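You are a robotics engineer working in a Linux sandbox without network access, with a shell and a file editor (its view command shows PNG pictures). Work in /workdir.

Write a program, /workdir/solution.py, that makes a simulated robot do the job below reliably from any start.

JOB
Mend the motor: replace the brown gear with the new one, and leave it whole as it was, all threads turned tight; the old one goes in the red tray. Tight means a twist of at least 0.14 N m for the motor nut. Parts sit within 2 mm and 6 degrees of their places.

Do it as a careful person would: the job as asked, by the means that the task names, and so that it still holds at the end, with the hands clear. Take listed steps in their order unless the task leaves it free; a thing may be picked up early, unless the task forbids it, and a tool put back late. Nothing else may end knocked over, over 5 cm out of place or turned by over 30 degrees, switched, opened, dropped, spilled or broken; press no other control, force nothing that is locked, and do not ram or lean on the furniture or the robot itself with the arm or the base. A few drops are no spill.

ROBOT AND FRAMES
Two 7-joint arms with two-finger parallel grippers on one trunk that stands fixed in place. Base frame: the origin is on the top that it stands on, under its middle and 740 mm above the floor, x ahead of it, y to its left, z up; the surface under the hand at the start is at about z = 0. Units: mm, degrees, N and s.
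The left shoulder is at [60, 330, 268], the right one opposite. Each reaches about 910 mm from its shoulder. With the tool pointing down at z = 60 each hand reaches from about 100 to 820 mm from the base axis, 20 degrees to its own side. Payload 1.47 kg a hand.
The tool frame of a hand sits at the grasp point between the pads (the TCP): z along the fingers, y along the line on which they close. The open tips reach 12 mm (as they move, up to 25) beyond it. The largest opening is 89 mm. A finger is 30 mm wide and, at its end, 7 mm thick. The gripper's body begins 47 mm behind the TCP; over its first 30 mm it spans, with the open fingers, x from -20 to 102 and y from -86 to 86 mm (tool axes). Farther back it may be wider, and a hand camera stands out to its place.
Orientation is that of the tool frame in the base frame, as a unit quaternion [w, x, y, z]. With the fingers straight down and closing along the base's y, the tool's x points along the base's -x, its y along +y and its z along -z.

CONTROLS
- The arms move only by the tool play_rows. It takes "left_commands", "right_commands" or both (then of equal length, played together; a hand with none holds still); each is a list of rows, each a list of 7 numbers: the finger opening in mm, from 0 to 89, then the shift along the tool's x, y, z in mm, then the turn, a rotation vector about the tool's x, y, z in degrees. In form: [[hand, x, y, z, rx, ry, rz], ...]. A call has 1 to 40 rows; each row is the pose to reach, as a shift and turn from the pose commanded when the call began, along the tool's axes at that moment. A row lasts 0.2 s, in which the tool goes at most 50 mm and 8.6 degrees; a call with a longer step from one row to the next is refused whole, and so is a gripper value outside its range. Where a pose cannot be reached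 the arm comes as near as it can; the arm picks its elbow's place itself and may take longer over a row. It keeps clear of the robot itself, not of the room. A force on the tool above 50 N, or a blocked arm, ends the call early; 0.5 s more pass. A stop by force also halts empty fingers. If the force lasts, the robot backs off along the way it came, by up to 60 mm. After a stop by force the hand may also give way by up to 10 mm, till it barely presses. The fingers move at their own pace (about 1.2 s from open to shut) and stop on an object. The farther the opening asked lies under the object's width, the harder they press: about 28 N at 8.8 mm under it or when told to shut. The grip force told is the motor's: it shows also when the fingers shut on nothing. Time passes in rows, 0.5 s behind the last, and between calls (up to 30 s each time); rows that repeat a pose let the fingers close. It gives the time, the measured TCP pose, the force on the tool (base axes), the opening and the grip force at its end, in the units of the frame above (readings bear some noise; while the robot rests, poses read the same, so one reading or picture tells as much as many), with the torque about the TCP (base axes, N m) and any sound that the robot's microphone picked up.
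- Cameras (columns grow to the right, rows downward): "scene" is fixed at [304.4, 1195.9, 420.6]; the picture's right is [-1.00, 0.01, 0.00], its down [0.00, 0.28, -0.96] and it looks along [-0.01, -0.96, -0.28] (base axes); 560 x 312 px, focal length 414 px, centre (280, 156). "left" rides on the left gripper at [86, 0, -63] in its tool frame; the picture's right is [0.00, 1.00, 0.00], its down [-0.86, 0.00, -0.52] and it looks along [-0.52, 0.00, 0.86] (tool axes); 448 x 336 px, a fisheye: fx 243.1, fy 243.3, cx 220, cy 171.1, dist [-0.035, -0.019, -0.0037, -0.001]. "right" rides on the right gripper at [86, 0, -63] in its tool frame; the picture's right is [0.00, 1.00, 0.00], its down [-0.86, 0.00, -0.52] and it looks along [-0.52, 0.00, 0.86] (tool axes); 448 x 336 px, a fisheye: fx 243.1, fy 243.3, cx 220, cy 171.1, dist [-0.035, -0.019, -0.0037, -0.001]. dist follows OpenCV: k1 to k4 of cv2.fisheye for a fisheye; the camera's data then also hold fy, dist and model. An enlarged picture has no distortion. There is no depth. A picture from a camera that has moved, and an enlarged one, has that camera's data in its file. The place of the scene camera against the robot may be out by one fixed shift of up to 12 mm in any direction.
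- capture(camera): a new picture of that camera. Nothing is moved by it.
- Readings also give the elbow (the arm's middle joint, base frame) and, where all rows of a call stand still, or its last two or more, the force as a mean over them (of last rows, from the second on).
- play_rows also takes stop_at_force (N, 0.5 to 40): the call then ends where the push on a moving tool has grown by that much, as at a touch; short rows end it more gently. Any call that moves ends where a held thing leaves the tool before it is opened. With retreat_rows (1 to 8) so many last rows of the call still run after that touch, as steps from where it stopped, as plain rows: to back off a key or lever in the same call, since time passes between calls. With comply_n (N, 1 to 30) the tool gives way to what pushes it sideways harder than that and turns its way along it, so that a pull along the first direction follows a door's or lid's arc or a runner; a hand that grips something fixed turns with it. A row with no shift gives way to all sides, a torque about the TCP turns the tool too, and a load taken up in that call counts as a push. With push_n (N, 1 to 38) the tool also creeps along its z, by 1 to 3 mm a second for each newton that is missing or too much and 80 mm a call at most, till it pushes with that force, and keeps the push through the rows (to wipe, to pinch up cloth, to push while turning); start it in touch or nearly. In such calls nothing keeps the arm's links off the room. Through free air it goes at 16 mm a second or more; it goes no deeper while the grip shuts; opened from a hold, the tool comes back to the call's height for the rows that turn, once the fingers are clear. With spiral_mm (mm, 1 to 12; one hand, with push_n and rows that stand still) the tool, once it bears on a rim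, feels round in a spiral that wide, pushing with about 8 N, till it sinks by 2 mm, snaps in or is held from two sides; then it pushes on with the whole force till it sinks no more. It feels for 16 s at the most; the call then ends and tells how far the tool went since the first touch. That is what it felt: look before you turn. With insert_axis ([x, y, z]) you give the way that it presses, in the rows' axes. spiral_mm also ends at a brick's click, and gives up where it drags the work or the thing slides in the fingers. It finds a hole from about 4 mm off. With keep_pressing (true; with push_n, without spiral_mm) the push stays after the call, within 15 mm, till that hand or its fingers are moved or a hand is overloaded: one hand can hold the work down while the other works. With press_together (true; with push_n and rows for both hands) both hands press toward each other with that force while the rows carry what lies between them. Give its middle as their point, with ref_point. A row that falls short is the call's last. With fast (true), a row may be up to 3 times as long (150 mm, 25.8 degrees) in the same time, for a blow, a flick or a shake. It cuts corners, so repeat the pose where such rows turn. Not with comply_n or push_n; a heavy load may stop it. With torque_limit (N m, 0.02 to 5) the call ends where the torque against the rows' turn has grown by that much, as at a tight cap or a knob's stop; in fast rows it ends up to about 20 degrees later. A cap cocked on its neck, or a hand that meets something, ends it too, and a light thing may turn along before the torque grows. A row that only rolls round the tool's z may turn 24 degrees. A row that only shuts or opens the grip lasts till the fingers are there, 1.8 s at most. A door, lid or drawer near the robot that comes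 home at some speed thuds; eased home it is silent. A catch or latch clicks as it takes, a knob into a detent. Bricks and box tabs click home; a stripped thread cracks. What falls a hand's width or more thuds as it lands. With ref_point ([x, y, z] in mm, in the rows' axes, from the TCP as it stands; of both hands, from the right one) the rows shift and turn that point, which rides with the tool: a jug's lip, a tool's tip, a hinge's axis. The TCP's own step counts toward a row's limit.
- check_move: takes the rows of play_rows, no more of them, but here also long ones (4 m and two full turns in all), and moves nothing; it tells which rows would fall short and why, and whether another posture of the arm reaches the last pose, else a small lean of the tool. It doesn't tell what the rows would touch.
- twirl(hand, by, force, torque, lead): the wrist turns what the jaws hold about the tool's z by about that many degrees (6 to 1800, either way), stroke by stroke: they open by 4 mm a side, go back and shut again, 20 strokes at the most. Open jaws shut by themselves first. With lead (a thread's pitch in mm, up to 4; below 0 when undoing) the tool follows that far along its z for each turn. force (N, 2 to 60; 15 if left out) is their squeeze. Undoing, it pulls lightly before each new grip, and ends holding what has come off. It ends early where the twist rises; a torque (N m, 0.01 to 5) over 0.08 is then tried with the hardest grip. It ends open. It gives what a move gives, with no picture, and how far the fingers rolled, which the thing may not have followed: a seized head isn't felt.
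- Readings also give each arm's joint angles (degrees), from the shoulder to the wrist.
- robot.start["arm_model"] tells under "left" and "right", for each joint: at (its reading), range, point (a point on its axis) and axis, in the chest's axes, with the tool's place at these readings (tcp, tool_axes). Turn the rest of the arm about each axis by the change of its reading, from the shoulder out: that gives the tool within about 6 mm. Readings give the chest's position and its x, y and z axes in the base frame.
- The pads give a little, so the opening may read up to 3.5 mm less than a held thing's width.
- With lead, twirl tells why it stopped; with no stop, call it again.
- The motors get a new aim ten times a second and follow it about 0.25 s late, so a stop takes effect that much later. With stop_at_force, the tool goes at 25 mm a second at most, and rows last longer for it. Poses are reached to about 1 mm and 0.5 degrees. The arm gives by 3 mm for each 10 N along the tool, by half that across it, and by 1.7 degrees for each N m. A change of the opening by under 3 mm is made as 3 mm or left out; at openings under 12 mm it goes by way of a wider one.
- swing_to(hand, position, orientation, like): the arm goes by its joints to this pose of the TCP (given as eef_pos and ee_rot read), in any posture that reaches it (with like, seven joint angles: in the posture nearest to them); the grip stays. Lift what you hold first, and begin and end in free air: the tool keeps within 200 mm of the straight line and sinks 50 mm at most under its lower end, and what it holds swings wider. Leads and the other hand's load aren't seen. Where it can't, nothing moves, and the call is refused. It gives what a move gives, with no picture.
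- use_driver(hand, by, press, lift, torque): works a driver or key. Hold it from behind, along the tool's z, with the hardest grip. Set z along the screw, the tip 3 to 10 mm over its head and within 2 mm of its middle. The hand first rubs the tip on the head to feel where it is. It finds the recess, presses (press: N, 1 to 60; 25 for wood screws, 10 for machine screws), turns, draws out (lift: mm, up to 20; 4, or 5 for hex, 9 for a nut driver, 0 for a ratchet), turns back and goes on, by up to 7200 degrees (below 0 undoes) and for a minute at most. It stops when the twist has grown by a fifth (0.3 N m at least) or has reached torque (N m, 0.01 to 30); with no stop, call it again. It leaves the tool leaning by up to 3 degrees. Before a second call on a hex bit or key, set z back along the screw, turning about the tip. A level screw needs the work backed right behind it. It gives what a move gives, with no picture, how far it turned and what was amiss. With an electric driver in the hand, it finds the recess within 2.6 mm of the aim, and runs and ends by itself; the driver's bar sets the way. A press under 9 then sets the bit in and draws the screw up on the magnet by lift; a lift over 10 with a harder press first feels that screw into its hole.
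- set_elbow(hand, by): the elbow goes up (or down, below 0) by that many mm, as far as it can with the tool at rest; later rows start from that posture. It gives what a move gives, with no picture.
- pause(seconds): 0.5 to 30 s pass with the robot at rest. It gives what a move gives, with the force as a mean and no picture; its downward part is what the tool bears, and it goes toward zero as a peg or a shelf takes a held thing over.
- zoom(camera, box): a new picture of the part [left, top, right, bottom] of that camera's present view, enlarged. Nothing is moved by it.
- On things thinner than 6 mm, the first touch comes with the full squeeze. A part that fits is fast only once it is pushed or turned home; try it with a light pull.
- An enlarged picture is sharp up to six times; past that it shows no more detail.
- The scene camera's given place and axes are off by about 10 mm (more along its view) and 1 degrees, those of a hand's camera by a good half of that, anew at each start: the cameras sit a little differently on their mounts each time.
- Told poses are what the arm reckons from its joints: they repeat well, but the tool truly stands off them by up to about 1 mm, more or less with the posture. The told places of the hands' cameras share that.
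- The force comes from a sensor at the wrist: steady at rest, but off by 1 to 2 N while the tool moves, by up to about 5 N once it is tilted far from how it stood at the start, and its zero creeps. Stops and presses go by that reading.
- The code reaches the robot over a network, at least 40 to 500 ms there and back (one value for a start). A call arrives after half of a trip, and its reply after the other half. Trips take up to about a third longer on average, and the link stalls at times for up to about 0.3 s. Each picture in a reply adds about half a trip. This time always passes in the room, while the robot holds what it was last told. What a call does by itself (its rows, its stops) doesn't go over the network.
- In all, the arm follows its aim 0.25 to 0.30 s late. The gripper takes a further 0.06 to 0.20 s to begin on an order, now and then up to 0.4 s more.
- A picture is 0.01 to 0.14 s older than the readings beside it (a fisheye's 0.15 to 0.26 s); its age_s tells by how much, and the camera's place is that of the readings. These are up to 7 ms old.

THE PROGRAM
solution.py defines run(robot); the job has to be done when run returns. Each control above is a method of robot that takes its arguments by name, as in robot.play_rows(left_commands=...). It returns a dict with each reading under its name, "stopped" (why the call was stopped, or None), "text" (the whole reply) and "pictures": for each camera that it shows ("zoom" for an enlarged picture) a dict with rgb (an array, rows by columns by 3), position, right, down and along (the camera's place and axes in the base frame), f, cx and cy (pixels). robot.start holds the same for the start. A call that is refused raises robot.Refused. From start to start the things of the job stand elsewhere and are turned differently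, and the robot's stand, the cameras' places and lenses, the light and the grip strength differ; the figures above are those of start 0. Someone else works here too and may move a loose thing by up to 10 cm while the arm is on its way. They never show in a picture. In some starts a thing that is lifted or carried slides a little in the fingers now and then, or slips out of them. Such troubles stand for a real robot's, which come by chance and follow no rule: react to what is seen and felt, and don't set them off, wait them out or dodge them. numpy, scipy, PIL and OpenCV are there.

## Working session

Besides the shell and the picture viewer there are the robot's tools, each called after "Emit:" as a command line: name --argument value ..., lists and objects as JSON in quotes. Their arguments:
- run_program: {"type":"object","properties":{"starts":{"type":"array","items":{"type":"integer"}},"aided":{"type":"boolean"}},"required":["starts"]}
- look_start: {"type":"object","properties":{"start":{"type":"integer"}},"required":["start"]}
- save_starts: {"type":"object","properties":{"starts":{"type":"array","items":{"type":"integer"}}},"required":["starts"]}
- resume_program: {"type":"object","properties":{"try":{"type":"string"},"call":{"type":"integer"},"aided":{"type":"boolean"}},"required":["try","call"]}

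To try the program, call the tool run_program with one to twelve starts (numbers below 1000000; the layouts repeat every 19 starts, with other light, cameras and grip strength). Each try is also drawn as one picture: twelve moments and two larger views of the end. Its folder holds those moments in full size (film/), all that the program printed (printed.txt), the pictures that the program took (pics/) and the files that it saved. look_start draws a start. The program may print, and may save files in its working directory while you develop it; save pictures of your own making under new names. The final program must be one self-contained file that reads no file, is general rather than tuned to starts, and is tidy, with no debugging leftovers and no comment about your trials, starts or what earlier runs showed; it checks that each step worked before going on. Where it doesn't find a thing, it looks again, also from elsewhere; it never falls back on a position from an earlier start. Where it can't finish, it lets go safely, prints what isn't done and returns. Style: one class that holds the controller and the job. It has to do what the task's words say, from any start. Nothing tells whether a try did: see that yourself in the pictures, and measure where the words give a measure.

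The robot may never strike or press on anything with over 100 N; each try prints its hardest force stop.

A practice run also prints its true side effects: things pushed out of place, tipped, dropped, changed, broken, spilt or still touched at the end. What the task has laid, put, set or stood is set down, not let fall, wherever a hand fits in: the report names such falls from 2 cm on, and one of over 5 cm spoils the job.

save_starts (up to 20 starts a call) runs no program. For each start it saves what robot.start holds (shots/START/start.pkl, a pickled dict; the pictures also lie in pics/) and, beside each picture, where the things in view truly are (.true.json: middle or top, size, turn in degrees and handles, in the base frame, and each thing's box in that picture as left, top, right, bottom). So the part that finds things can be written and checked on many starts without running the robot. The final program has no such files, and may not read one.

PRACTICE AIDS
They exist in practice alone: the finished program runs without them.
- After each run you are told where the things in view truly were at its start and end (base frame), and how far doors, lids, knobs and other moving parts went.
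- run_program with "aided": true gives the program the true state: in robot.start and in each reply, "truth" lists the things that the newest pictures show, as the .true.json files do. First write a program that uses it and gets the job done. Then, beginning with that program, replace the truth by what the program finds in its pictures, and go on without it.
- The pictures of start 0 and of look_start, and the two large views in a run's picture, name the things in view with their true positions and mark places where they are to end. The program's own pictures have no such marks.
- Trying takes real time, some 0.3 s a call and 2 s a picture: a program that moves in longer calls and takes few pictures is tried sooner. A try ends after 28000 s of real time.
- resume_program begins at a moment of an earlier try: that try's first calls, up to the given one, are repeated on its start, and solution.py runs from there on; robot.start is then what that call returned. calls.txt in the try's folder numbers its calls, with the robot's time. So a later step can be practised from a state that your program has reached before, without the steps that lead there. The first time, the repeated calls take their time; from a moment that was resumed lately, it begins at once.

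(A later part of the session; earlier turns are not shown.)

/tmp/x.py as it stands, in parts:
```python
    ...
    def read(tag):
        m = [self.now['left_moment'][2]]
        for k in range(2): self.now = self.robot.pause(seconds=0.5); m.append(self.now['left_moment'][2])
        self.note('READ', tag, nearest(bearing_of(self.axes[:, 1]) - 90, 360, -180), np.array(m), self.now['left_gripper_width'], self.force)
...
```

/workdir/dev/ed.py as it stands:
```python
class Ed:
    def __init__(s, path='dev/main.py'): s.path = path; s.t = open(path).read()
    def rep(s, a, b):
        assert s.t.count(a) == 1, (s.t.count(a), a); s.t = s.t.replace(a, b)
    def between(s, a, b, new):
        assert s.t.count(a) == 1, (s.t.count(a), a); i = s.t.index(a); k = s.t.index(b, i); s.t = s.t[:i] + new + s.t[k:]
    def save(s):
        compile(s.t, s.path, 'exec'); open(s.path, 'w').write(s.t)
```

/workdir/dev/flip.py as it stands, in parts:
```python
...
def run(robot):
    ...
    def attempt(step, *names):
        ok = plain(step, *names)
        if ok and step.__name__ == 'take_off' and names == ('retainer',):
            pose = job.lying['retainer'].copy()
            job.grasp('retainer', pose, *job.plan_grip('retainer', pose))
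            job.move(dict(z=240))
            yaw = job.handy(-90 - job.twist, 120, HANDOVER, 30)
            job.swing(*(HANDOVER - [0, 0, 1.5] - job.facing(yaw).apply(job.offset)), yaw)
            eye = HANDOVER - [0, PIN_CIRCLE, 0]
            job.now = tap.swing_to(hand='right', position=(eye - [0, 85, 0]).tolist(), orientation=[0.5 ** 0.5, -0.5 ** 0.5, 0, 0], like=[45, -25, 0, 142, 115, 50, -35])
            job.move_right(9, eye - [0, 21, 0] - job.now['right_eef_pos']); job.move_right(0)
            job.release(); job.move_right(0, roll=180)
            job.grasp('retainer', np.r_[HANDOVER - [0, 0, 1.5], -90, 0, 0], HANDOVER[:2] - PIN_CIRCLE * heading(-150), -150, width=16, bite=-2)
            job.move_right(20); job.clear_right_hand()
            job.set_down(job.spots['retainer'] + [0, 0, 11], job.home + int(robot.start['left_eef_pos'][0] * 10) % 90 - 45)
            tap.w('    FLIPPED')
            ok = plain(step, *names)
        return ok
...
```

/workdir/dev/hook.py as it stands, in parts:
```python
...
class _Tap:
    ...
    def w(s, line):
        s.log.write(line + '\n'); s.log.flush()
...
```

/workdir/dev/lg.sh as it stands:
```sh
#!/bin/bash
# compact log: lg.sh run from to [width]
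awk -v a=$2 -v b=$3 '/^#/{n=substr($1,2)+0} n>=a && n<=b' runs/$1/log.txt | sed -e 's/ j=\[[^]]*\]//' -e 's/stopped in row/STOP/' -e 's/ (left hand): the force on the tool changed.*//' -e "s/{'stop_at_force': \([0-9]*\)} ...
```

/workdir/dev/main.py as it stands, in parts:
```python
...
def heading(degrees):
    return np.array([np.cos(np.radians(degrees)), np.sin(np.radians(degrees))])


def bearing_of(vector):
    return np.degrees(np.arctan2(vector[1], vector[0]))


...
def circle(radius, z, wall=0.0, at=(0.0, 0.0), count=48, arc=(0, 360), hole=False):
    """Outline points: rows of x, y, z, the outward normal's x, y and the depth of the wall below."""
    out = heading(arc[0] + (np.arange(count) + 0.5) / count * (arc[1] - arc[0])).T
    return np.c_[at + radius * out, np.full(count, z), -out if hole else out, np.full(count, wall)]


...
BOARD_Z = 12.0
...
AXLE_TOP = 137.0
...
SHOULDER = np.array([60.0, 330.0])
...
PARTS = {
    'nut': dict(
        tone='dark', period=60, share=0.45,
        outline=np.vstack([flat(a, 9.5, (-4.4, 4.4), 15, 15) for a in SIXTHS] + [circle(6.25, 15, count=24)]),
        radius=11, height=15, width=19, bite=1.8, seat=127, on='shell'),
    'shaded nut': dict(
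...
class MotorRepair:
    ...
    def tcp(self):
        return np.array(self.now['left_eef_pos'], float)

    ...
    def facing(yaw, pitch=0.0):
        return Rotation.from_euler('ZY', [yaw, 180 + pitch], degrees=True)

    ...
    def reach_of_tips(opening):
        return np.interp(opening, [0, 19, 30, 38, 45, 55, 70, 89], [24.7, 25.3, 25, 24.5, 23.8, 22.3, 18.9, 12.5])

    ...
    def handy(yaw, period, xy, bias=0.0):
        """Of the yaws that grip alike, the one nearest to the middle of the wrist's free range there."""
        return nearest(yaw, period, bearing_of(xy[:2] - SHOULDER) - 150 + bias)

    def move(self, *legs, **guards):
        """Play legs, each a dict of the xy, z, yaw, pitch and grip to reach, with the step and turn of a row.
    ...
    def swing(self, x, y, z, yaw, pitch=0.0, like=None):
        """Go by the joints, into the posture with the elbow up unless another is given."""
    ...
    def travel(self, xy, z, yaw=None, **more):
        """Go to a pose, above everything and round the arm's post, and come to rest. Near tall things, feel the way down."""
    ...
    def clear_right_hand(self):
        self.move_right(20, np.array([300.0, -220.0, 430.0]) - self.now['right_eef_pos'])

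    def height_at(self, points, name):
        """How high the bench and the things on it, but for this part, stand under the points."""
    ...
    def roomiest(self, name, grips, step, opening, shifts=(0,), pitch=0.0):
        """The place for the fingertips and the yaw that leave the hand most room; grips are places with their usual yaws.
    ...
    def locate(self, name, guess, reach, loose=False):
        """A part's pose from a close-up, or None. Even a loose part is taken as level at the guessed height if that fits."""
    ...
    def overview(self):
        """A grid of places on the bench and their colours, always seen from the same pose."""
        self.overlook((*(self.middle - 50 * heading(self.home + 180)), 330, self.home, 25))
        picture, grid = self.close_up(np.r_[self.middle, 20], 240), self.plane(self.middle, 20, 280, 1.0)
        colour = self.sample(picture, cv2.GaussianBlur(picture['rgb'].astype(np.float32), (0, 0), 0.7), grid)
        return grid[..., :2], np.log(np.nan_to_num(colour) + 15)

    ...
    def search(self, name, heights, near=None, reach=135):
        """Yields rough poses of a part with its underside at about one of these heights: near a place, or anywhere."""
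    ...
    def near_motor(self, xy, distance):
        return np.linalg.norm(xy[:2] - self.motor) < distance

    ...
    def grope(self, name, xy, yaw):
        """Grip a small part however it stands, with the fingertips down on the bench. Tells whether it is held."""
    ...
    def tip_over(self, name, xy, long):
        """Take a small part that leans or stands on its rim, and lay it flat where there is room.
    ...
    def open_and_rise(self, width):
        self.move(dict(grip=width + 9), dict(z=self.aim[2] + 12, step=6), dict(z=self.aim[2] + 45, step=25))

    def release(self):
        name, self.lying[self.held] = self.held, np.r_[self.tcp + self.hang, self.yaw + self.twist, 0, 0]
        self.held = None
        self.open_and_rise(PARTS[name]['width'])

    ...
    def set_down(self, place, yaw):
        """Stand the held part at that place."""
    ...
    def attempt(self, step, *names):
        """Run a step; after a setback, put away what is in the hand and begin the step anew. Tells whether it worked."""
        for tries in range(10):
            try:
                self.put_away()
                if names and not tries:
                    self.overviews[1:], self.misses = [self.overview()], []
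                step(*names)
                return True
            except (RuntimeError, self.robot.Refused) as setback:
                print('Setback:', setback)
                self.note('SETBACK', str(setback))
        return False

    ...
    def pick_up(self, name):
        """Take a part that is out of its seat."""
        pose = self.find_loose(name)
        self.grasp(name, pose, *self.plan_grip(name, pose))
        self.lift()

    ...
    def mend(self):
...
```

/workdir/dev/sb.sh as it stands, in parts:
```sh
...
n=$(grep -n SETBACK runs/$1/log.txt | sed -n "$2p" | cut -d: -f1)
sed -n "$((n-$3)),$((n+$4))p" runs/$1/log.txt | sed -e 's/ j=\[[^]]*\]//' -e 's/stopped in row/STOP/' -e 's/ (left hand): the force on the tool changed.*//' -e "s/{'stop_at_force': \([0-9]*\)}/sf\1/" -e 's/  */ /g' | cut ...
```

View /workdir/runs/036_start200/film.png

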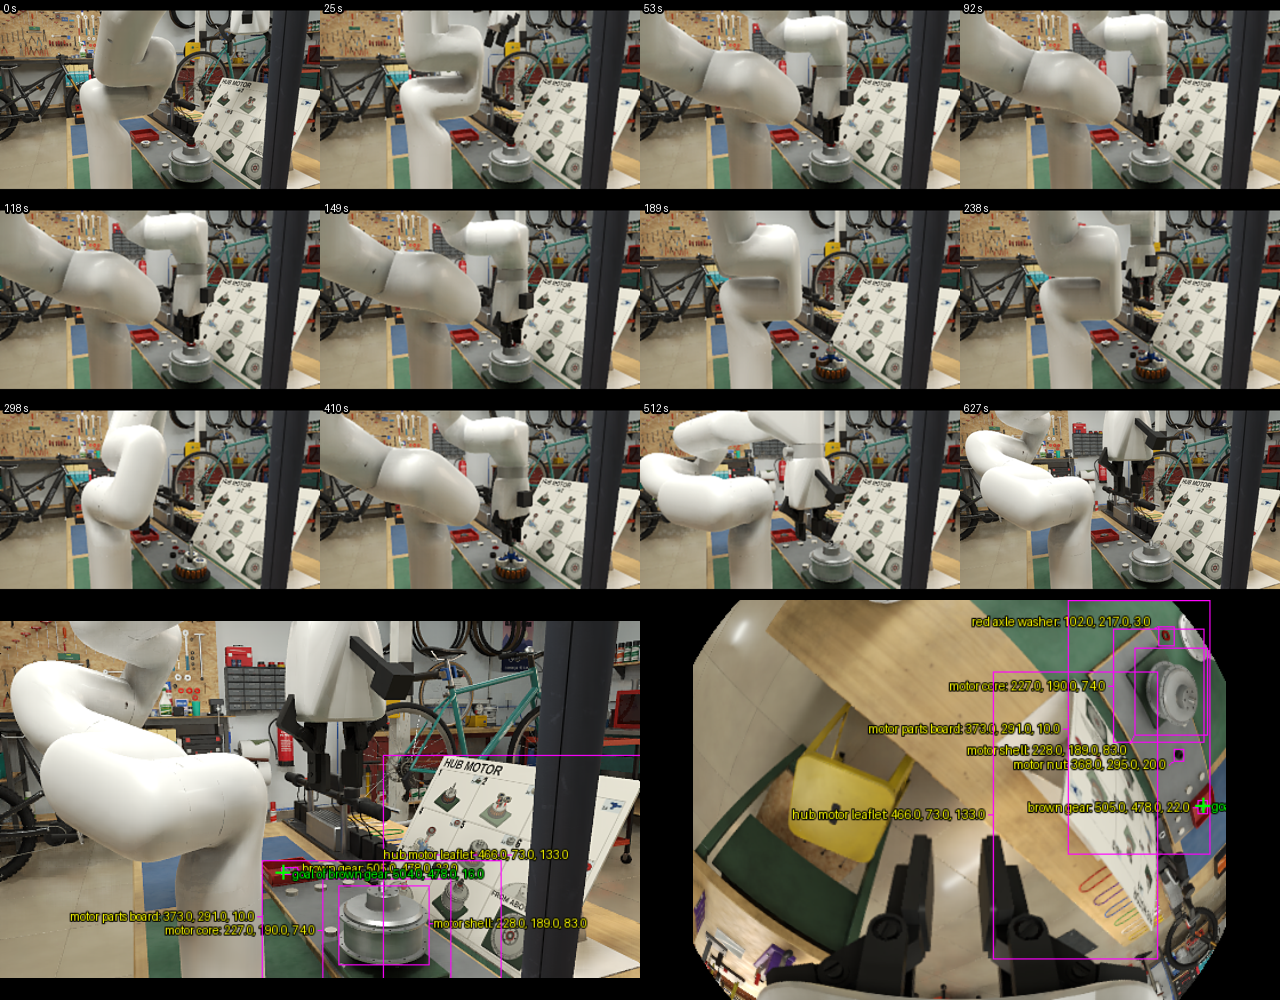

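```bash
cd /workdir; cat > dev/reach.py <<'E'


def run(robot):
    job = MotorRepair(robot); job.clear_right_hand()
    az = -50
    def check(poses):
        back = job.turn.inv()
        rows = [np.r_[40, back.apply(np.array(p) - job.aim), (back * job.facing(y, n)).as_rotvec(degrees=True)].tolist() for p, y, n in poses]
        return robot.check_move(left_commands=rows)['text']
    shown = 0
    for rel in (-30, -60, -90, -135, -180, -225, -270, -300, -330):
        yaw = az + rel
        job.swing(*(SHOULDER + 270 * heading(az)), 300, yaw)
        line = []
        for r in (175, 165, 155, 145, 135):
            xy = SHOULDER + r * heading(az)
            t = check([((*xy, z), yaw, 0) for z in (250, 180, 120, 70, 26)])
            if shown < 3 and r in (175, 135): print(t[:500]); shown += 1
            line.append(f"{r}:{'x' if 'short' in t and 'no row' not in t.lower() else 'ok'}")
        print('upright', rel, *line)
        if rel > -100 or rel < -260:
            for pitch in (30, 45):
                line = []
                for r in (160, 135, 115, 100, 85):
                    xy = SHOULDER + r * heading(az)
                    far = xy + 200 * heading(yaw)
                    t = check([((*far, 300), yaw, 0), ((*far, 230), yaw, 0), ((*far, 230), yaw, pitch), ((*(xy + far) / 2, 135), yaw, pitch), ((*xy, 40), yaw, pitch), ((*xy, 26), yaw, pitch)])
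                    import re
                    line.append(f"{r}:{re.findall(r'row[s]? [0-9]+', t)[:1] or 'ok'}")
                print('   pitch', pitch, *line)
E
cat dev/main.py dev/reach.py > solution.py
```

```text
(no output)
```

Emit:
run_program --starts '[200]' --aided true

```text
start 200: the program ran to its end; ended at 52 s after 115 calls; force stops 0; side effects: none; picture: runs/037_start200/film.png
truly, at the start (base frame, mm): gear middle [416.0, 426.0, 26.0], turned -135.0 degrees; motor shell middle [227.0, 190.0, 83.0], turned -135.0 degrees; red axle washer middle [227.0, 190.0, 124.0], turned -135.0 degrees; motor nut middle [227.0, 190.0, 134.0], turned -135.0 degrees; red tray top [504.0, 479.0, 16.0], turned -135.0 degrees; hub motor leaflet middle [466.0, 73.0, 133.0], turned -135.0 degrees; motor core middle [227.0, 190.0, 74.0], turned -135.0 degrees; motor parts board middle [373.0, 291.0, 10.0], turned -135.0 degrees; red tray middle [504.0, 479.0, 24.0], turned -135.0 degrees
truly, at the end (base frame, mm): gear middle [416.0, 426.0, 26.0], turned -135.0 degrees; motor shell middle [227.0, 190.0, 83.0], turned -135.0 degrees; red axle washer middle [227.0, 190.0, 124.0], turned -135.0 degrees; motor nut middle [227.0, 190.0, 134.0], turned -135.0 degrees; red tray top [504.0, 479.0, 16.0], turned -135.0 degrees; motor core middle [227.0, 190.0, 74.0], turned -135.0 degrees; hub motor leaflet middle [466.0, 73.0, 133.0], turned -135.0 degrees; motor parts board middle [373.0, 291.0, 10.0], turned -135.0 degrees
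left hand would fall short: row 4, 5 (row 4: joint 4, 7 at its end (1 is at the shoulder); short by 20.0 mm and 0.0 degrees; another posture of the arm reaches the last pose)
left hand would fall short: row 2, 3, 4, 5 (row 2: the arm would meet the robot's body; short by 64.0 mm and 0.0 degrees; no clear posture reaches the last pose from here; it does with the tool turned by [9.0, 12.0, 0.0] degrees about the base axes)
upright -30 175:x 165:x 155:x 145:x 135:x
   pitch 30 160:ok 135:ok 115:['row 6'] 100:['row 5'] 85:['row 5']
   pitch 45 160:ok 135:ok 115:ok 100:['row 5'] 85:['row 5']
every row is in reach
upright -60 175:ok 165:x 155:x 145:x 135:x
   pitch 30 160:ok 135:ok 115:['row 5'] 100:['row 5'] 85:['row 5']
   pitch 45 160:ok 135:ok 115:['row 5'] 100:['row 5'] 85:['row 5']
upright -90 175:ok 165:x 155:x 145:x 135:x
   pitch 30 160:['row 3'] 135:['row 3'] 115:['row 3'] 100:['row 3'] 85:['row 5']
   pitch 45 160:['row 3'] 135:['row 3'] 115:['row 3'] 100:['row 3'] 85:['row 5']
upright -135 175:ok 165:x 155:x 145:x 135:x
upright -180 175:ok 165:x 155:x 145:x 135:x
upright -225 175:ok 165:x 155:x 145:x 135:x
upright -270 175:ok 165:x 155:x 145:x 135:x
   pitch 30 160:['row 6'] 135:['row 5'] 115:['row 5'] 100:['row 5'] 85:['row 5']
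   pitch 45 160:ok 135:['row 5'] 115:['row 5'] 100:['row 5'] 85:['row 5']
upright -300 175:ok 165:x 155:x 145:x 135:x
   pitch 30 160:ok 135:ok 115:['row 5'] 100:['row 5'] 85:['row 5']
   pitch 45 160:ok 135:ok 115:['row 5'] 100:['row 5'] 85:['row 5']
upright -330 175:ok 165:x 155:x 145:x 135:x
   pitch 30 160:ok 135:ok 115:ok 100:['row 5'] 85:['row 5']
   pitch 45 160:ok 135:ok 115:['row 6'] 100:['row 5'] 85:['row 5']
```

```bash
cd /workdir; cat > dev/land.py <<'E'
import re, glob, numpy as np
rows=[]
for f in sorted(glob.glob('runs/0[1-3]*/log.txt')):
    L=open(f).read().split('\n'); 
    for i,l in enumerate(L):
        m=re.search(r'SETBACK the (.*) slipped',l)
        if m and m[1]!='shell':
            key={'new gear':r'(?<!brown )(?<!blue )gear \[','brown gear':r'brown gear \['}.get(m[1], m[1]+r' \[')
            p=[re.search(r' p=\[([^\]]*)\]',x) for x in L[max(0,i-3):i]]; p=[x for x in p if x]
            at=np.array(p[-1][1].split(','),float)
            for x in L[i:i+80]:
                k=[k for k in re.finditer(key+r'([^\]]*)\]',x)] if 'zoom' in x or 'capture' in x else []
                k=[np.array(q[1].split(','),float) for q in k]; k=[q for q in k if not(m[1]=='new gear' and abs(q[2]-81)<1)]
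                if k:
                    q=k[0]; rows.append((f[5:-8],m[1],at.round(),q,np.hypot(*(q[:2]-[60,330])).round(),np.hypot(*(q[:2]-at[:2])).round(),any('DROP' in y for y in L[max(0,i-8):i]))); break
print(len(rows), 'real', sum(not r[-1] for r in rows))
for r in rows:
    if r[4]<185 and r[3][2]<40: print(*r)
print(np.percentile([r[5] for r in rows if not r[-1]],[25,50,75,90]), np.percentile([r[5] for r in rows if r[-1]],[25,50,75,90]))
import collections
print(collections.Counter(r[0][:3] for r in rows if not r[-1]))
print([ (r[0],r[1]) for r in rows if not r[-1] and r[0][:3] in('035',)])
E
python3 dev/land.py
```

```text
136 real 25
036_start200 washer [227. 188. 167.] [102. 217.   3.] 121.0 128.0 False
[  9.  25.  87. 135.] [ 42. 142. 198. 254.]
Counter({'035': 7, '026': 6, '032': 3, '034': 3, '025': 2, '029': 2, '027': 1, '036': 1})
[('035_start200', 'retainer'), ('035_start204', 'bearing'), ('035_start206', 'washer'), ('035_start206', 'brown gear'), ('035_start206', 'retainer'), ('035_start206', 'bearing'), ('035_start208', 'bearing')]
```

```bash
cd /workdir; python3 - <<'E'
import sys; sys.path.insert(0,'dev')
from ed import Ed
e=Ed()
e.rep("towers = [(self.motor, 60, 104), (self.motor, 22, AXLE_TOP)]","towers = [(self.motor, 60, 104), (self.motor, 22, AXLE_TOP), (SHOULDER, 65, 330)]")
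e.rep('''            ground = self.height_at(guess[:2], name)
            guess[2] = ground if abs(guess[2] - ground) < 3 else guess[2]
''','''            ground = self.height_at(guess[:2], name)
            if name != 'shell' and self.by_post(guess):
                pose = self.locate(name, np.r_[guess[:2], ground, guess[3:]], 12)
                return None if pose is None else self.tip_over(name, pose[:2], self.home)
            guess[2] = ground if abs(guess[2] - ground) < 3 else guess[2]
''')
e.rep('''    def check_hand(self):''','''    def by_post(self, xy):
        """Whether a place on the bench is too near the arm's post for an upright hand."""
        return np.linalg.norm(xy[:2] - SHOULDER) < 175 and not self.near_motor(xy, 60)

    def check_hand(self):''')
e.between('''    def grope(self, name, xy, yaw):''','''    def tip_over(''','''    def grope(self, name, xy, yaw, pitch=0.0):
        """Grip a small part however it stands, with the fingertips down on the bench. Tells whether it is held.

        A pitched hand comes and goes slantwise, and grips with the lower corners of its fingers.
        """
        part = PARTS[name]
        above = dict(xy=xy[:2] + pitch / 6 * heading(yaw), z=self.relief(xy[:2]) + part['radius'] + 55)
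        outside = dict(xy=xy[:2] + 190 * heading(yaw), z=250) if pitch else dict(above, z=self.height_at(xy, name) + 2 * part['radius'] + 45)
        self.travel(**outside, yaw=yaw, grip=2 * part['radius'] + 15)
        if not pitch or self.move(dict(pitch=pitch), {}) and self.move(dict(above, step=5), stop_at_force=5):
            self.move(dict(z=20, step=5), stop_at_force=4)
            self.move(dict(z=self.tcp[2] + 2))
            self.move(dict(grip=0))
        if (part['height'] - 3 < self.now['left_gripper_width'] < 2 * part['radius'] + 5
                and self.move(dict(z=self.aim[2] + 20, step=4), stop_at_force=6)):
            self.held, self.offset, self.empty, self.blocked = name, np.array([0, 0, 26.0]), 2.0, []
        else:
            self.blocked.append(yaw)
            self.open_and_rise(2 * part['radius'])
        if pitch:
            self.move(dict(outside, step=25))
        return bool(self.held)

''')
e.rep('''        """Take a small part that leans or stands on its rim, and lay it flat where there is room.
''','''        """Take a small part that leans, stands on its rim or lies by the post, and lay it flat where there is room.
''')
e.rep('''        opening = 2 * part['radius'] + 15
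        usual = self.handy(long - 90, 180, xy)
        if not self.grope(name, *self.roomiest(name, [(np.r_[xy, BOARD_Z], usual)], 15, opening, (0, 6, -6))):
''','''        opening, pitch = 2 * part['radius'] + 15, 45 * self.by_post(xy)
        grips = [(np.r_[xy, BOARD_Z], self.handy(long - 90, 180, xy))]
        if not self.grope(name, *self.roomiest(name, grips, 15, opening, (0,) if pitch else (0, 6, -6), pitch), pitch):
''')
e.save()
E
cat > dev/post.py <<'E'


# ---- development only: lay parts down near the post, to practise fetching them
def run(robot):
    tap = _Tap(robot); job = MotorRepair(tap); tap.setbacks = -30
    rng = np.random.default_rng(int(robot.start['left_eef_pos'][0] * 10))
    plain = job.attempt
    def attempt(step, *names):
        ok = plain(step, *names)
        name = names[0] if names else None
        if ok and step.__name__ == 'take_off' and name not in ('shell',):
            job.overviews[1:] = [job.overview()]
            job.pick_up(name)
            for _ in range(200):
                xy = SHOULDER + rng.uniform(125, 170) * heading(bearing_of(job.motor - SHOULDER) + rng.uniform(-55, 55))
                if job.height_at(xy + circle(PARTS[name]['radius'] + 6, 0)[:, :2], name).max() < 1 and not job.near_motor(xy, 110): break
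            _, yaw = job.roomiest(name, [(np.r_[xy, 12], bearing_of(xy - SHOULDER) - 20)], 15, 40, pitch=45)
            out = dict(xy=xy + 190 * heading(yaw), z=250)
            job.travel(**out, yaw=yaw); job.move(dict(pitch=45), {})
            job.move(dict(xy=xy + 15 * heading(yaw), z=75, step=5), stop_at_force=5); job.move(dict(z=20, step=5), stop_at_force=4)
            job.release(); job.move(out); job.lying[name][:3] = np.r_[job.motor, 100]
            tap.w(f'    SETBACK PLACED {name} {xy.round()} r={np.linalg.norm(xy - SHOULDER):.0f} rel={yaw - bearing_of(xy - SHOULDER):.0f}')
            ok = plain(job.check_on, name); tap.w(f'    SETBACK RESULT {ok}')
            if not ok: job.lying[name][:2] = xy
            return name != 'brown gear'
        return ok
    job.attempt = attempt
    try:
        job.mend()
    except Exception as e:
        tap.w(traceback.format_exc()[-900:]); print('FAILED', repr(e), tap.n)
E
cat dev/main.py dev/hook.py dev/post.py | sed "s/print('Setback:', setback)/pass/" > solution.py; python3 -c "compile(open('solution.py').read(),'s','exec')"
```

```text
(no output)
```

Emit:
run_program --starts '[0,1]' --aided true

```text
start 0: the program ran to its end; ended at 1026 s after 425 calls; force stops 0; side effects: none; picture: runs/038_start0/film.png
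truly, at the start (base frame, mm): gear middle [416.0, 496.0, 26.0], turned -135.0 degrees; motor shell middle [227.0, 261.0, 83.0], turned -135.0 degrees; red axle washer middle [227.0, 261.0, 124.0], turned -135.0 degrees; motor nut middle [227.0, 261.0, 134.0], turned -135.0 degrees; red tray top [504.0, 549.0, 16.0], turned -135.0 degrees; hub motor leaflet middle [363.0, 42.0, 133.0], turned -134.0 degrees; red tray middle [504.0, 549.0, 24.0], turned -135.0 degrees; motor parts board middle [373.0, 362.0, 10.0], turned -135.0 degrees; motor core middle [227.0, 261.0, 74.0], turned -135.0 degrees
truly, at the end (base frame, mm): gear middle [416.0, 496.0, 26.0], turned -135.0 degrees; gear middle [220.0, 235.0, 81.0], turned -135.0 degrees; gear middle [253.0, 268.0, 81.0], turned -134.0 degrees; blue gear retainer middle [367.0, 305.0, 19.0], turned 150.0 degrees; axle bearing middle [413.0, 350.0, 16.0], turned 13.0 degrees; motor shell middle [267.0, 539.0, 39.0], turned -135.0 degrees; red axle washer middle [446.0, 386.0, 15.0], turned 46.0 degrees; motor nut middle [387.0, 381.0, 20.0], turned -137.0 degrees; brown gear middle [503.0, 550.0, 22.0], turned 65.0 degrees; red tray top [504.0, 549.0, 16.0], turned -135.0 degrees; red tray middle [504.0, 549.0, 24.0], turned -135.0 degrees; motor parts board middle [373.0, 362.0, 10.0], turned -135.0 degrees; hub motor leaflet middle [363.0, 42.0, 133.0], turned -134.0 degrees
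Not done: take off brown gear, put on new gear, put on retainer, put on bearing, put on shell, put on washer, put on nut, check on brown gear

start 1: the program ran to its end; ended at 316 s after 126 calls; force stops 0; side effects: hm washer is still touched; picture: runs/038_start1/film.png
truly, at the start (base frame, mm): gear middle [416.0, 426.0, 26.0], turned -135.0 degrees; motor shell middle [227.0, 190.0, 83.0], turned -135.0 degrees; red axle washer middle [227.0, 190.0, 124.0], turned -135.0 degrees; motor nut middle [227.0, 190.0, 134.0], turned -135.0 degrees; red tray top [504.0, 479.0, 16.0], turned -135.0 degrees; hub motor leaflet middle [441.0, 59.0, 133.0], turned -134.0 degrees; red tray middle [504.0, 479.0, 24.0], turned -135.0 degrees; motor core middle [227.0, 190.0, 74.0], turned -135.0 degrees; motor parts board middle [373.0, 291.0, 10.0], turned -135.0 degrees
truly, at the end (base frame, mm): gear middle [416.0, 426.0, 26.0], turned -135.0 degrees; motor shell middle [227.0, 190.0, 83.0], turned -135.0 degrees; red axle washer middle [1.0, 24.0, 228.0], turned -134.0 degrees; motor nut middle [390.0, 307.0, 20.0], turned -149.0 degrees; red tray top [504.0, 479.0, 16.0], turned -135.0 degrees; red t-shirt middle [-225.0, -94.0, 30.0], its own corners (two of the hem, then the upper outer ends) [[-108.0, -109.0, 3.0], [-230.0, -37.0, 2.0], [-241.0, -54.0, 14.0], [-174.0, -161.0, 1.0]], the middle of its top edge [-292.0, -77.0, 5.0], 19% lying open; motor core middle [227.0, 190.0, 74.0], turned -135.0 degrees
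FAILED RuntimeError('the arm was stopped on its way') 126
```

```bash
cd /workdir; for r in 038_start0 038_start1; do echo $r; grep -B1 -n "SETBACK" runs/$r/log.txt | grep -v '^--' | sed -e 's/ j=\[[^]]*\]//' -e 's/F=.*w=/w=/' -e 's/left hand out of reach, approached as far as the arm can//' -e 's/  */ /g' | cut -c1-150; done
```

```text
038_start0
84-#65 t=178.8 play p=[372.1, 450.5, 250.0] y=12.2 w=28.3 
85: SETBACK PLACED nut [186. 410.] r=150 rel=-20
121-#92 t=244.7 play p=[391.2, 383.6, 86.7] y=76.3 w=28.0 
122: SETBACK the nut had to be laid flat
127- fit nut loose=1 share=0.90 [389.58 377.74 12.36 -13.77 0.06 -0.58] [ 0.79 3.67 0.36 -13.77 0.06 -0.58]
128: SETBACK RESULT True
164-#125 t=323.2 play p=[243.0, 574.2, 249.6] y=69.3 w=32.5 
165: SETBACK PLACED washer [177. 396.] r=134 rel=-320
194-#149 t=381.1 play p=[348.4, 340.6, 87.1] y=61.4 w=32.5 
195: SETBACK the washer had to be laid flat
213- fit washer loose=1 share=0.90 [446.37 385.78 10.93 0. -0.6 0. ] [-0.69 -0.48 -1.07 0. -0.6 0. ]
214: SETBACK RESULT True
272-#211 t=527.9 play p=[197.6, 589.5, 250.1] y=94.5 w=36.4 
273: SETBACK PLACED bearing [213. 400.] r=169 rel=-290
302-#235 t=585.0 play p=[348.7, 341.4, 90.4] y=60.9 w=36.0 
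303: SETBACK the bearing had to be laid flat
321- fit bearing loose=1 share=1.00 [412.66 350.66 12.2 0. -0.09 -0.03] [-0.06 0.76 0.2 0. -0.09 -0.03]
322: SETBACK RESULT True
358-#278 t=688.4 play p=[245.4, 571.6, 249.9] y=69.0 w=29.7 
359: SETBACK PLACED retainer [177. 394.] r=134 rel=-320
404-#316 t=799.0 play p=[349.1, 340.9, 95.3] y=61.2 w=29.7 
405: SETBACK the retainer had to be laid flat
423- fit retainer loose=1 share=0.82 [364.11 299.45 12.39 59.57 0.01 0.52] [ 0.11 0.26 0.39 -0.61 0.01 0.52]
424: SETBACK RESULT True
474-#365 t=912.4 play p=[398.2, 422.7, 250.7] y=6.5 w=47.2 
475: SETBACK PLACED brown gear [210. 403.] r=167 rel=-20
535-#406 t=987.9 play p=[384.4, 445.8, 89.6] y=61.0 w=47.2 
536: SETBACK the brown gear had to be laid flat
566- tray [504.3 551.3 45. ]
567: SETBACK RESULT True
038_start1
58-#46 t=132.4 play p=[368.0, 298.0, 54.2] y=-133.5 w=28.2 
59: SETBACK the nut slipped out of the fingers
97-#73 t=194.4 play p=[334.8, 453.8, 250.1] y=40.5 w=28.5 
98: SETBACK PLACED nut [190. 331.] r=130 rel=-320
133-#99 t=258.6 play p=[392.8, 313.8, 87.5] y=61.5 w=28.5 
134: SETBACK the nut had to be laid flat
139- fit nut loose=1 share=0.57 [389.51 307.04 12.05 -29.85 0.38 -0.11] [ 1.3 2.32 0.05 -29.85 0.38 -0.11]
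140: SETBACK RESULT True
```

```bash
cd /workdir; tail -32 runs/038_start1/log.txt | grep -v "^ *File\|^    [a-z]*\.\|\^\^" | sed -e 's/left hand out of reach, approached as far as the arm can//' -e 's/  */ /g' | cut -c1-230; echo; bash dev/lg.sh 038_start0 295 316 170
```

```text
#113 t=288.4 play {'stop_at_force': 3} p=[445.3, 315.9, 38.1] y=-111.2 F=[0.2, 0.1, 0.8] Mz=-0.01 w=23.0 j=[-29, 7, 30, 146, -8, 28, 77] stopped in row 9 (left hand): the force on the tool changed by as much as was asked; the comm
#114 t=290.4 play p=[445.4, 315.0, 83.5] y=-111.3 F=[0.5, 0.1, 0.5] Mz=-0.01 w=32.3 j=[-29, -2, 31, 145, 1, 36, 70] 
#115 t=292.4 play p=[445.6, 316.0, 125.1] y=-111.2 F=[0.2, 0.0, -0.1] Mz=0.0 w=32.3 j=[-28, -8, 30, 143, 6, 44, 66] 
#116 zoom red axle washer [445.0, 316.0, 15.0] y-133.0 t0
 fit washer loose=0 share=0.89 [ 444.79 315.57 12. -133.62 0. 0. ] [-0.45 -0.18 0. 0. 0. 0. ]
 fit washer loose=1 share=0.89 [ 444.68 315.27 11.38 -133.62 -0.26 0.27] [-0.56 -0.48 -0.62 0. -0.26 0.27]
#117 t=294.4 play p=[445.4, 316.0, 240.1] y=-111.2 F=[0.5, 0.0, 0.3] Mz=-0.02 w=32.3 j=[-27, -19, 26, 132, 9, 65, 63] 
#118 t=296.2 swin {'position': [329.7153766053258, 298.5263017635, 330.0]} p=[329.4, 298.5, 330.4] y=-133.7 F=[0.3, 0.7, 0.0] Mz=-0.01 w=32.3 j=[-9, -58, 22, 147, -1, 73, 52] 
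#119 t=298.3 play p=[329.6, 298.5, 330.2] y=-133.7 F=[0.3, 0.6, -0.3] Mz=-0.01 w=89.0 j=[-9, -58, 22, 147, -1, 73, 52] 
#120 zoom 
#121 t=301.6 play p=[445.1, 315.6, 124.9] y=-111.2 F=[0.2, 0.1, 0.3] Mz=-0.01 w=33.3 j=[-22, -8, 24, 143, 4, 44, 68] 
#122 zoom 
 fit washer loose=0 share=0.88 [ 444.83 315.75 12. -133.62 0. 0. ] [0.04 0.18 0. 0. 0. 0. ]
 fit washer loose=1 share=0.89 [ 444.71 315.43 11.34 -133.62 -0.28 0.3 ] [-0.08 -0.14 -0.66 0. -0.28 0.3 ]
#123 t=304.2 play p=[445.2, 315.6, 125.1] y=-111.2 F=[0.3, 0.1, 0.3] Mz=0.0 w=35.8 j=[-22, -8, 24, 143, 4, 44, 68] 
#124 t=308.6 play {'stop_at_force': 5} p=[444.9, 315.3, 37.2] y=-111.1 F=[0.3, 0.3, 0.3] Mz=-0.01 w=35.8 j=[-22, 7, 23, 147, -6, 27, 76] 
#125 t=310.3 play p=[444.8, 315.4, 37.3] y=-111.1 F=[0.3, 0.3, 0.5] Mz=0.0 w=23.0 j=[-22, 7, 23, 147, -6, 27, 76] 
#126 t=315.8 play p=[1.4, 23.9, 249.5] y=-112.0 F=[0.3, 0.2, 0.1] Mz=-0.01 w=23.0 j=[15, -77, 52, 137, 52, 104, 116] : row 23 (row 23: the arm would meet the robot's body; short by 21.0 mm and 0.0 degrees)
Traceback (most recent call last):
RuntimeError: the arm was stopped on its way


#295 t=732.1 play p=[184.9, 392.1, 22.6] y=61.5 F=[0.4, 0.0, -0.2] Mz=-0.02 w=84.3 
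#296 t=737.9 play p=[185.3, 394.1, 27.9] y=61.1 F=[0.4, 2.6, 18.7] Mz=-0.06 w=0.0 
#297 t=741.2 play p=[184.2, 392.5, 67.8] y=61.3 F=[0.5, 0.0, -0.6] Mz=-0.04 w=79.1 
#298 t=744.2 play p=[272.1, 552.0, 250.8] y=61.2 F=[0.2, 0.0, -0.4] Mz=-0.02 w=79.1 
#299 t=748.0 swin {'position': [330.1484848821708, 368.0077734567154, 330.0]} p=[330.4, 368.1, 329.5] y=-133.9 F=[0.4, 0.0, 0.2] Mz=0.03 w=79.1 
#300 t=749.4 play p=[330.6, 368.0, 330.2] y=-133.8 F=[0.5, 0.1, -0.2] Mz=0.01 w=88.9 
#301 zoom blue gear retainer [142.0, 472.0, 7.0] y56.0 t0
 newcomers [ 343.9 145.24 473.45 -141.11]
#302 zoom 
 fit retainer loose=0 share=0.84 [ 135.97 475.69 0. -274.12 0. 0. ] [-9.27 2.24 0. 10.51 0. 0. ]
#303 t=756.3 play p=[325.7, 479.1, 250.2] y=1.3 F=[0.4, 0.2, 0.0] Mz=0.0 w=84.7 
#304 t=758.5 play p=[326.3, 480.0, 249.9] y=1.5 F=[0.4, 0.3, -0.1] Mz=0.05 w=84.7 
#305 t=767.2 play sf5 p=[177.0, 476.5, 119.7] y=1.5 F=[0.1, 0.4, -0.1] Mz=0.08 w=84.7 
#306 t=769.8 play sf5 p=[143.4, 475.8, 90.0] y=1.4 F=[0.3, 0.1, -0.3] Mz=0.04 w=84.7 
#307 t=773.1 play sf4 p=[143.8, 475.6, 36.1] y=1.5 F=[0.1, 0.4, -0.3] Mz=0.08 w=84.7 STOP 13
#308 t=774.1 play p=[143.7, 475.7, 38.4] y=1.5 F=[0.3, 0.0, -0.3] Mz=0.02 w=84.7 
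#309 t=776.3 play p=[143.7, 475.7, 38.3] y=1.5 F=[0.3, 0.5, 0.0] Mz=0.08 w=20.6 
#310 t=778.1 play sf6 p=[143.6, 475.3, 58.4] y=1.5 F=[0.6, 0.2, -0.4] Mz=0.04 w=20.6 
#311 t=781.1 play p=[326.0, 479.9, 250.0] y=1.4 F=[0.3, 0.4, -0.6] Mz=0.08 w=20.6 
#312 t=789.9 play p=[348.5, 340.5, 120.2] y=61.1 F=[0.3, 0.0, -0.3] Mz=0.0 w=20.6 
#313 t=791.5 play p=[348.8, 340.9, 65.5] y=61.1 F=[0.7, 0.9, 0.8] Mz=0.01 w=20.6 
#314 t=794.9 play sf10 p=[348.6, 340.7, 65.2] y=61.1 F=[0.5, 0.0, -0.6] Mz=-0.03 w=20.6 
#315 t=797.0 play sf3 p=[348.8, 340.3, 50.4] y=61.1 F=[0.6, 0.6, 0.5] Mz=-0.01 w=20.6 STOP 7
#316 t=799.0 play p=[349.1, 340.9, 95.3] y=61.2 F=[0.5, 0.0, -0.6] Mz=-0.03 w=29.7 
 SETBACK the retainer had to be laid flat
```

```bash
cd /workdir; python3 - <<'E'
import sys; sys.path.insert(0,'dev')
from ed import Ed
e=Ed()
e.rep('''            self.move(dict(z=20, step=5), stop_at_force=4)
            self.move(dict(z=self.tcp[2] + 2))
''','''            self.move(dict(z=10, step=5), stop_at_force=4)
            self.move(dict(z=self.tcp[2] + 26.3 - self.reach_of_tips(self.grip)))
''')
e.save()
t=open('dev/flip.py').read()
t=t.replace("job.set_down(job.spots['retainer'] + [0, 0, 11], job.home + int(robot.start['left_eef_pos'][0] * 10) % 90 - 45)",
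 "job.set_down(np.r_[job.motor + [107, -7], 23], -65); job.lying['retainer'][2] = 12")
t=t.replace("            ok = plain(step, *names)\n        return ok","            ok = plain(step, *names); tap.w(f'    SETBACK RESULT {ok}'); return False\n        return ok")
open('dev/flip2.py','w').write(t)
E
cat dev/main.py dev/hook.py dev/flip2.py > solution.py; python3 -c "compile(open('solution.py').read(),'s','exec')"
```

```text
(no output)
```

Emit:
run_program --starts '[1,0]' --aided true

```text
start 1: the program ran to its end; ended at 489 s after 205 calls; force stops 0; side effects: none; picture: runs/039_start1/film.png
truly, at the start (base frame, mm): gear middle [416.0, 426.0, 26.0], turned -135.0 degrees; motor shell middle [227.0, 190.0, 83.0], turned -135.0 degrees; red axle washer middle [227.0, 190.0, 124.0], turned -135.0 degrees; motor nut middle [227.0, 190.0, 134.0], turned -135.0 degrees; red tray top [504.0, 479.0, 16.0], turned -135.0 degrees; hub motor leaflet middle [441.0, 59.0, 133.0], turned -134.0 degrees; red tray middle [504.0, 479.0, 24.0], turned -135.0 degrees; motor core middle [227.0, 190.0, 74.0], turned -135.0 degrees; motor parts board middle [373.0, 291.0, 10.0], turned -135.0 degrees
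truly, at the end (base frame, mm): gear middle [416.0, 426.0, 26.0], turned -135.0 degrees; gear middle [220.0, 164.0, 81.0], turned -135.0 degrees; gear middle [253.0, 197.0, 81.0], turned -134.0 degrees; blue gear retainer middle [327.0, 180.0, 19.0], turned 142.0 degrees; axle bearing middle [413.0, 281.0, 16.0], turned -135.0 degrees; motor shell middle [296.0, 480.0, 39.0], turned -134.0 degrees; red axle washer middle [446.0, 315.0, 15.0], turned -133.0 degrees; motor nut middle [368.0, 297.0, 20.0], turned 17.0 degrees; brown gear middle [208.0, 208.0, 81.0], turned -135.0 degrees; red tray top [504.0, 479.0, 16.0], turned -135.0 degrees; hub motor leaflet middle [441.0, 59.0, 133.0], turned -134.0 degrees; motor core middle [227.0, 190.0, 74.0], turned -135.0 degrees; motor parts board middle [373.0, 291.0, 10.0], turned -135.0 degrees
Setback: the retainer could not be gripped
Setback: the retainer could not be gripped
Setback: the retainer could not be gripped
Setback: the retainer could not be gripped
Setback: the retainer could not be gripped
Setback: the retainer could not be gripped
Setback: the retainer could not be gripped
Setback: the retainer could not be gripped
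Setback: the retainer could not be gripped
Setback: the retainer could not be gripped
Not done: take off retainer, find brown gear, take off brown gear, put on new gear, put on retainer, put on bearing, put on shell, put on washer, put on nut, check on brown gear

start 0: the program ran to its end; ended at 466 s after 197 calls; force stops 0; side effects: none; picture: runs/039_start0/film.png
truly, at the start (base frame, mm): gear middle [416.0, 496.0, 26.0], turned -135.0 degrees; motor shell middle [227.0, 261.0, 83.0], turned -135.0 degrees; red axle washer middle [227.0, 261.0, 124.0], turned -135.0 degrees; motor nut middle [227.0, 261.0, 134.0], turned -135.0 degrees; red tray top [504.0, 549.0, 16.0], turned -135.0 degrees; hub motor leaflet middle [363.0, 42.0, 133.0], turned -134.0 degrees; red tray middle [504.0, 549.0, 24.0], turned -135.0 degrees; motor parts board middle [373.0, 362.0, 10.0], turned -135.0 degrees; motor core middle [227.0, 261.0, 74.0], turned -135.0 degrees
truly, at the end (base frame, mm): gear middle [416.0, 496.0, 26.0], turned -135.0 degrees; gear middle [220.0, 235.0, 81.0], turned -135.0 degrees; gear middle [253.0, 268.0, 81.0], turned -133.0 degrees; blue gear retainer middle [327.0, 251.0, 19.0], turned 144.0 degrees; axle bearing middle [412.0, 350.0, 16.0], turned -134.0 degrees; motor shell middle [263.0, 536.0, 39.0], turned -134.0 degrees; red axle washer middle [446.0, 386.0, 15.0], turned -133.0 degrees; motor nut middle [368.0, 367.0, 20.0], turned 17.0 degrees; brown gear middle [209.0, 279.0, 81.0], turned -135.0 degrees; red tray top [504.0, 549.0, 16.0], turned -135.0 degrees; motor core middle [227.0, 261.0, 74.0], turned -135.0 degrees; hub motor leaflet middle [363.0, 42.0, 133.0], turned -134.0 degrees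; motor parts board middle [373.0, 362.0, 10.0], turned -135.0 degrees
Setback: the retainer could not be gripped
Setback: the retainer could not be gripped
Setback: the retainer could not be gripped
Setback: the retainer could not be gripped
Setback: the retainer could not be gripped
Setback: the retainer could not be gripped
Setback: the retainer could not be gripped
Setback: the retainer could not be gripped
Setback: the retainer could not be gripped
Setback: the retainer could not be gripped
Not done: take off retainer, find brown gear, take off brown gear, put on new gear, put on retainer, put on bearing, put on shell, put on washer, put on nut, check on brown gear
```

```bash
cd /workdir; n=$(grep -n FLIPPED runs/039_start1/log.txt | cut -d: -f1); sed -n "$((n-4)),$((n+24))p" runs/039_start1/log.txt | sed -e 's/ j=\[[^]]*\]//' -e 's/stopped in row/STOP/' -e 's/ (left hand): the force on the tool changed.*//' -e "s/{'stop_at_force': \([0-9]*\)}/sf\1/" -e 's/  */ /g' | cut -c1-150; echo; sed -n "$n,\$p" runs/039_start1/log.txt | grep "stop_at_force\|grip" | sed -e 's/ F=.* w=/ w=/' -e 's/ j=.*//' | cut -c1-110
```

```text
#127 t=302.1 play p=[323.3, 143.8, 451.6] y=-149.9 F=[0.3, 0.1, 0.1] Mz=-0.01 w=15.4 R[299.8, -220.1, 430.1]19.8[-0.1, 0.1, 0.3] 
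#128 t=307.0 play p=[321.3, 208.2, 61.9] y=-65.3 F=[0.1, 0.1, 0.3] Mz=0.0 w=15.4 
#129 t=309.1 play sf3 p=[321.8, 207.6, 51.0] y=-65.3 F=[0.5, 0.0, 0.8] Mz=0.0 w=15.4 STOP 7
#130 t=311.4 play p=[321.5, 208.4, 96.0] y=-65.3 F=[0.1, 0.0, 0.2] Mz=-0.01 w=29.1 
 FLIPPED
#131 t=313.0 play p=[321.1, 208.5, 240.1] y=-65.2 F=[0.3, 0.2, 0.2] Mz=0.0 w=29.1 
#132 t=315.5 swin {'position': [330.15680725782164, 298.4478173572364, 330.0]} p=[330.4, 298.5, 330.4] y=-133.8 F=[0.3, 0.6, -0.3] Mz=-0.02 w=29.1 
#133 t=317.4 play p=[330.3, 298.5, 330.1] y=-133.7 F=[0.3, 0.5, -0.3] Mz=-0.02 w=89.0 
#134 zoom blue gear retainer [327.0, 180.0, 19.0] y142.0 t180
#135 t=320.1 play p=[333.1, 182.6, 177.0] y=-131.3 F=[0.3, 0.3, 0.2] Mz=-0.01 w=30.7 
#136 zoom 
 fit retainer loose=0 share=0.24 [328.84 181.58 12. -8.57 0. 0. ] [-4.43 -1.41 0. -3.57 0. 0. ]
 fit retainer loose=1 share=0.43 [329.05 181.57 11.63 -10.22 -14.5 3.96] [ -4.22 -1.42 -0.37 -5.22 -14.5 3.96]
#137 t=322.3 play p=[329.3, 181.3, 177.2] y=-136.7 F=[0.4, 0.2, 0.0] Mz=-0.01 w=30.7 
#138 zoom 
 fit retainer loose=0 share=0.24 [328.59 181.84 12. -8.42 0. 0. ] [-0.47 0.27 0. 1.79 0. 0. ]
 fit retainer loose=1 share=0.38 [328.83 181.66 11.24 -10.23 -13.47 5.52] [-0.22 0.08 -0.76 -0.01 1.03 1.56]
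#139 t=324.3 play p=[328.9, 181.7, 239.9] y=-136.7 F=[0.4, 0.4, 0.0] Mz=0.0 w=30.7 
#140 t=325.8 swin {'position': [301.3935390703237, 152.68021461067917, 340.0]} p=[301.3, 152.5, 340.5] y=-133.6 F=[0.1, 0.4, 0.1] Mz=-0.01 w=30.7 
#141 t=327.8 play p=[301.4, 152.5, 340.0] y=-133.7 F=[0.3, 0.3, 0.2] Mz=0.0 w=89.0 
#142 zoom 
 search retainer [329.05 181.57] [ 0.76 330.85 185.17 35. ] [ 0.71 330.25 183.97 12. ] [ 0.29 347.05 205.57 12. ] [ 0.28 234.25 190.57 105. ]
#143 zoom 
 fit retainer loose=1 share=0.84 [ 330.39 184.87 22.82 -128.6 -2.25 2.22] [ -0.46 -0.31 -12.18 0.28 -2.25 2.22]
#144 zoom 
 fit retainer loose=1 share=0.85 [ 330.42 184.85 22.78 -128.6 -2.25 2.15] [ 0.17 0.87 10.78 0.28 -2.25 2.15]
#145 t=335.0 play p=[329.6, 184.9, 176.5] y=-135.2 F=[0.2, 0.1, 0.2] Mz=-0.01 w=30.1 
#146 zoom 
 fit retainer loose=0 share=0.49 [ 330.81 184.82 22.78 -128.66 0. 0. ] [ 0.39 -0.03 0. -0.06 0. 0. ]

#149 t=346.2 play {'stop_at_force': 5} p=[321.5, 209.9, 51.2] y=-68.5 w=26.9
    SETBACK the retainer could not be gripped
#155 t=361.4 play {'stop_at_force': 5} p=[313.7, 163.9, 51.1] y=-128.7 w=26.9
    SETBACK the retainer could not be gripped
#161 t=376.7 play {'stop_at_force': 5} p=[321.3, 210.4, 51.3] y=-68.4 w=26.9
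    SETBACK the retainer could not be gripped
#167 t=392.3 play {'stop_at_force': 5} p=[314.7, 164.3, 51.2] y=-128.6 w=26.9
    SETBACK the retainer could not be gripped
#173 t=407.5 play {'stop_at_force': 5} p=[321.0, 210.6, 51.2] y=-68.6 w=26.9
    SETBACK the retainer could not be gripped
#179 t=423.0 play {'stop_at_force': 5} p=[314.2, 163.8, 51.2] y=-128.7 w=26.9
    SETBACK the retainer could not be gripped
#185 t=438.3 play {'stop_at_force': 5} p=[320.9, 210.1, 51.1] y=-68.2 w=26.9
    SETBACK the retainer could not be gripped
#191 t=454.4 play {'stop_at_force': 5} p=[314.2, 164.1, 51.2] y=-128.4 w=26.9
    SETBACK the retainer could not be gripped
#197 t=469.6 play {'stop_at_force': 5} p=[321.2, 210.2, 51.1] y=-68.4 w=26.9
    SETBACK the retainer could not be gripped
#203 t=485.3 play {'stop_at_force': 5} p=[314.0, 164.2, 51.3] y=-128.6 w=26.9
    SETBACK the retainer could not be gripped
```

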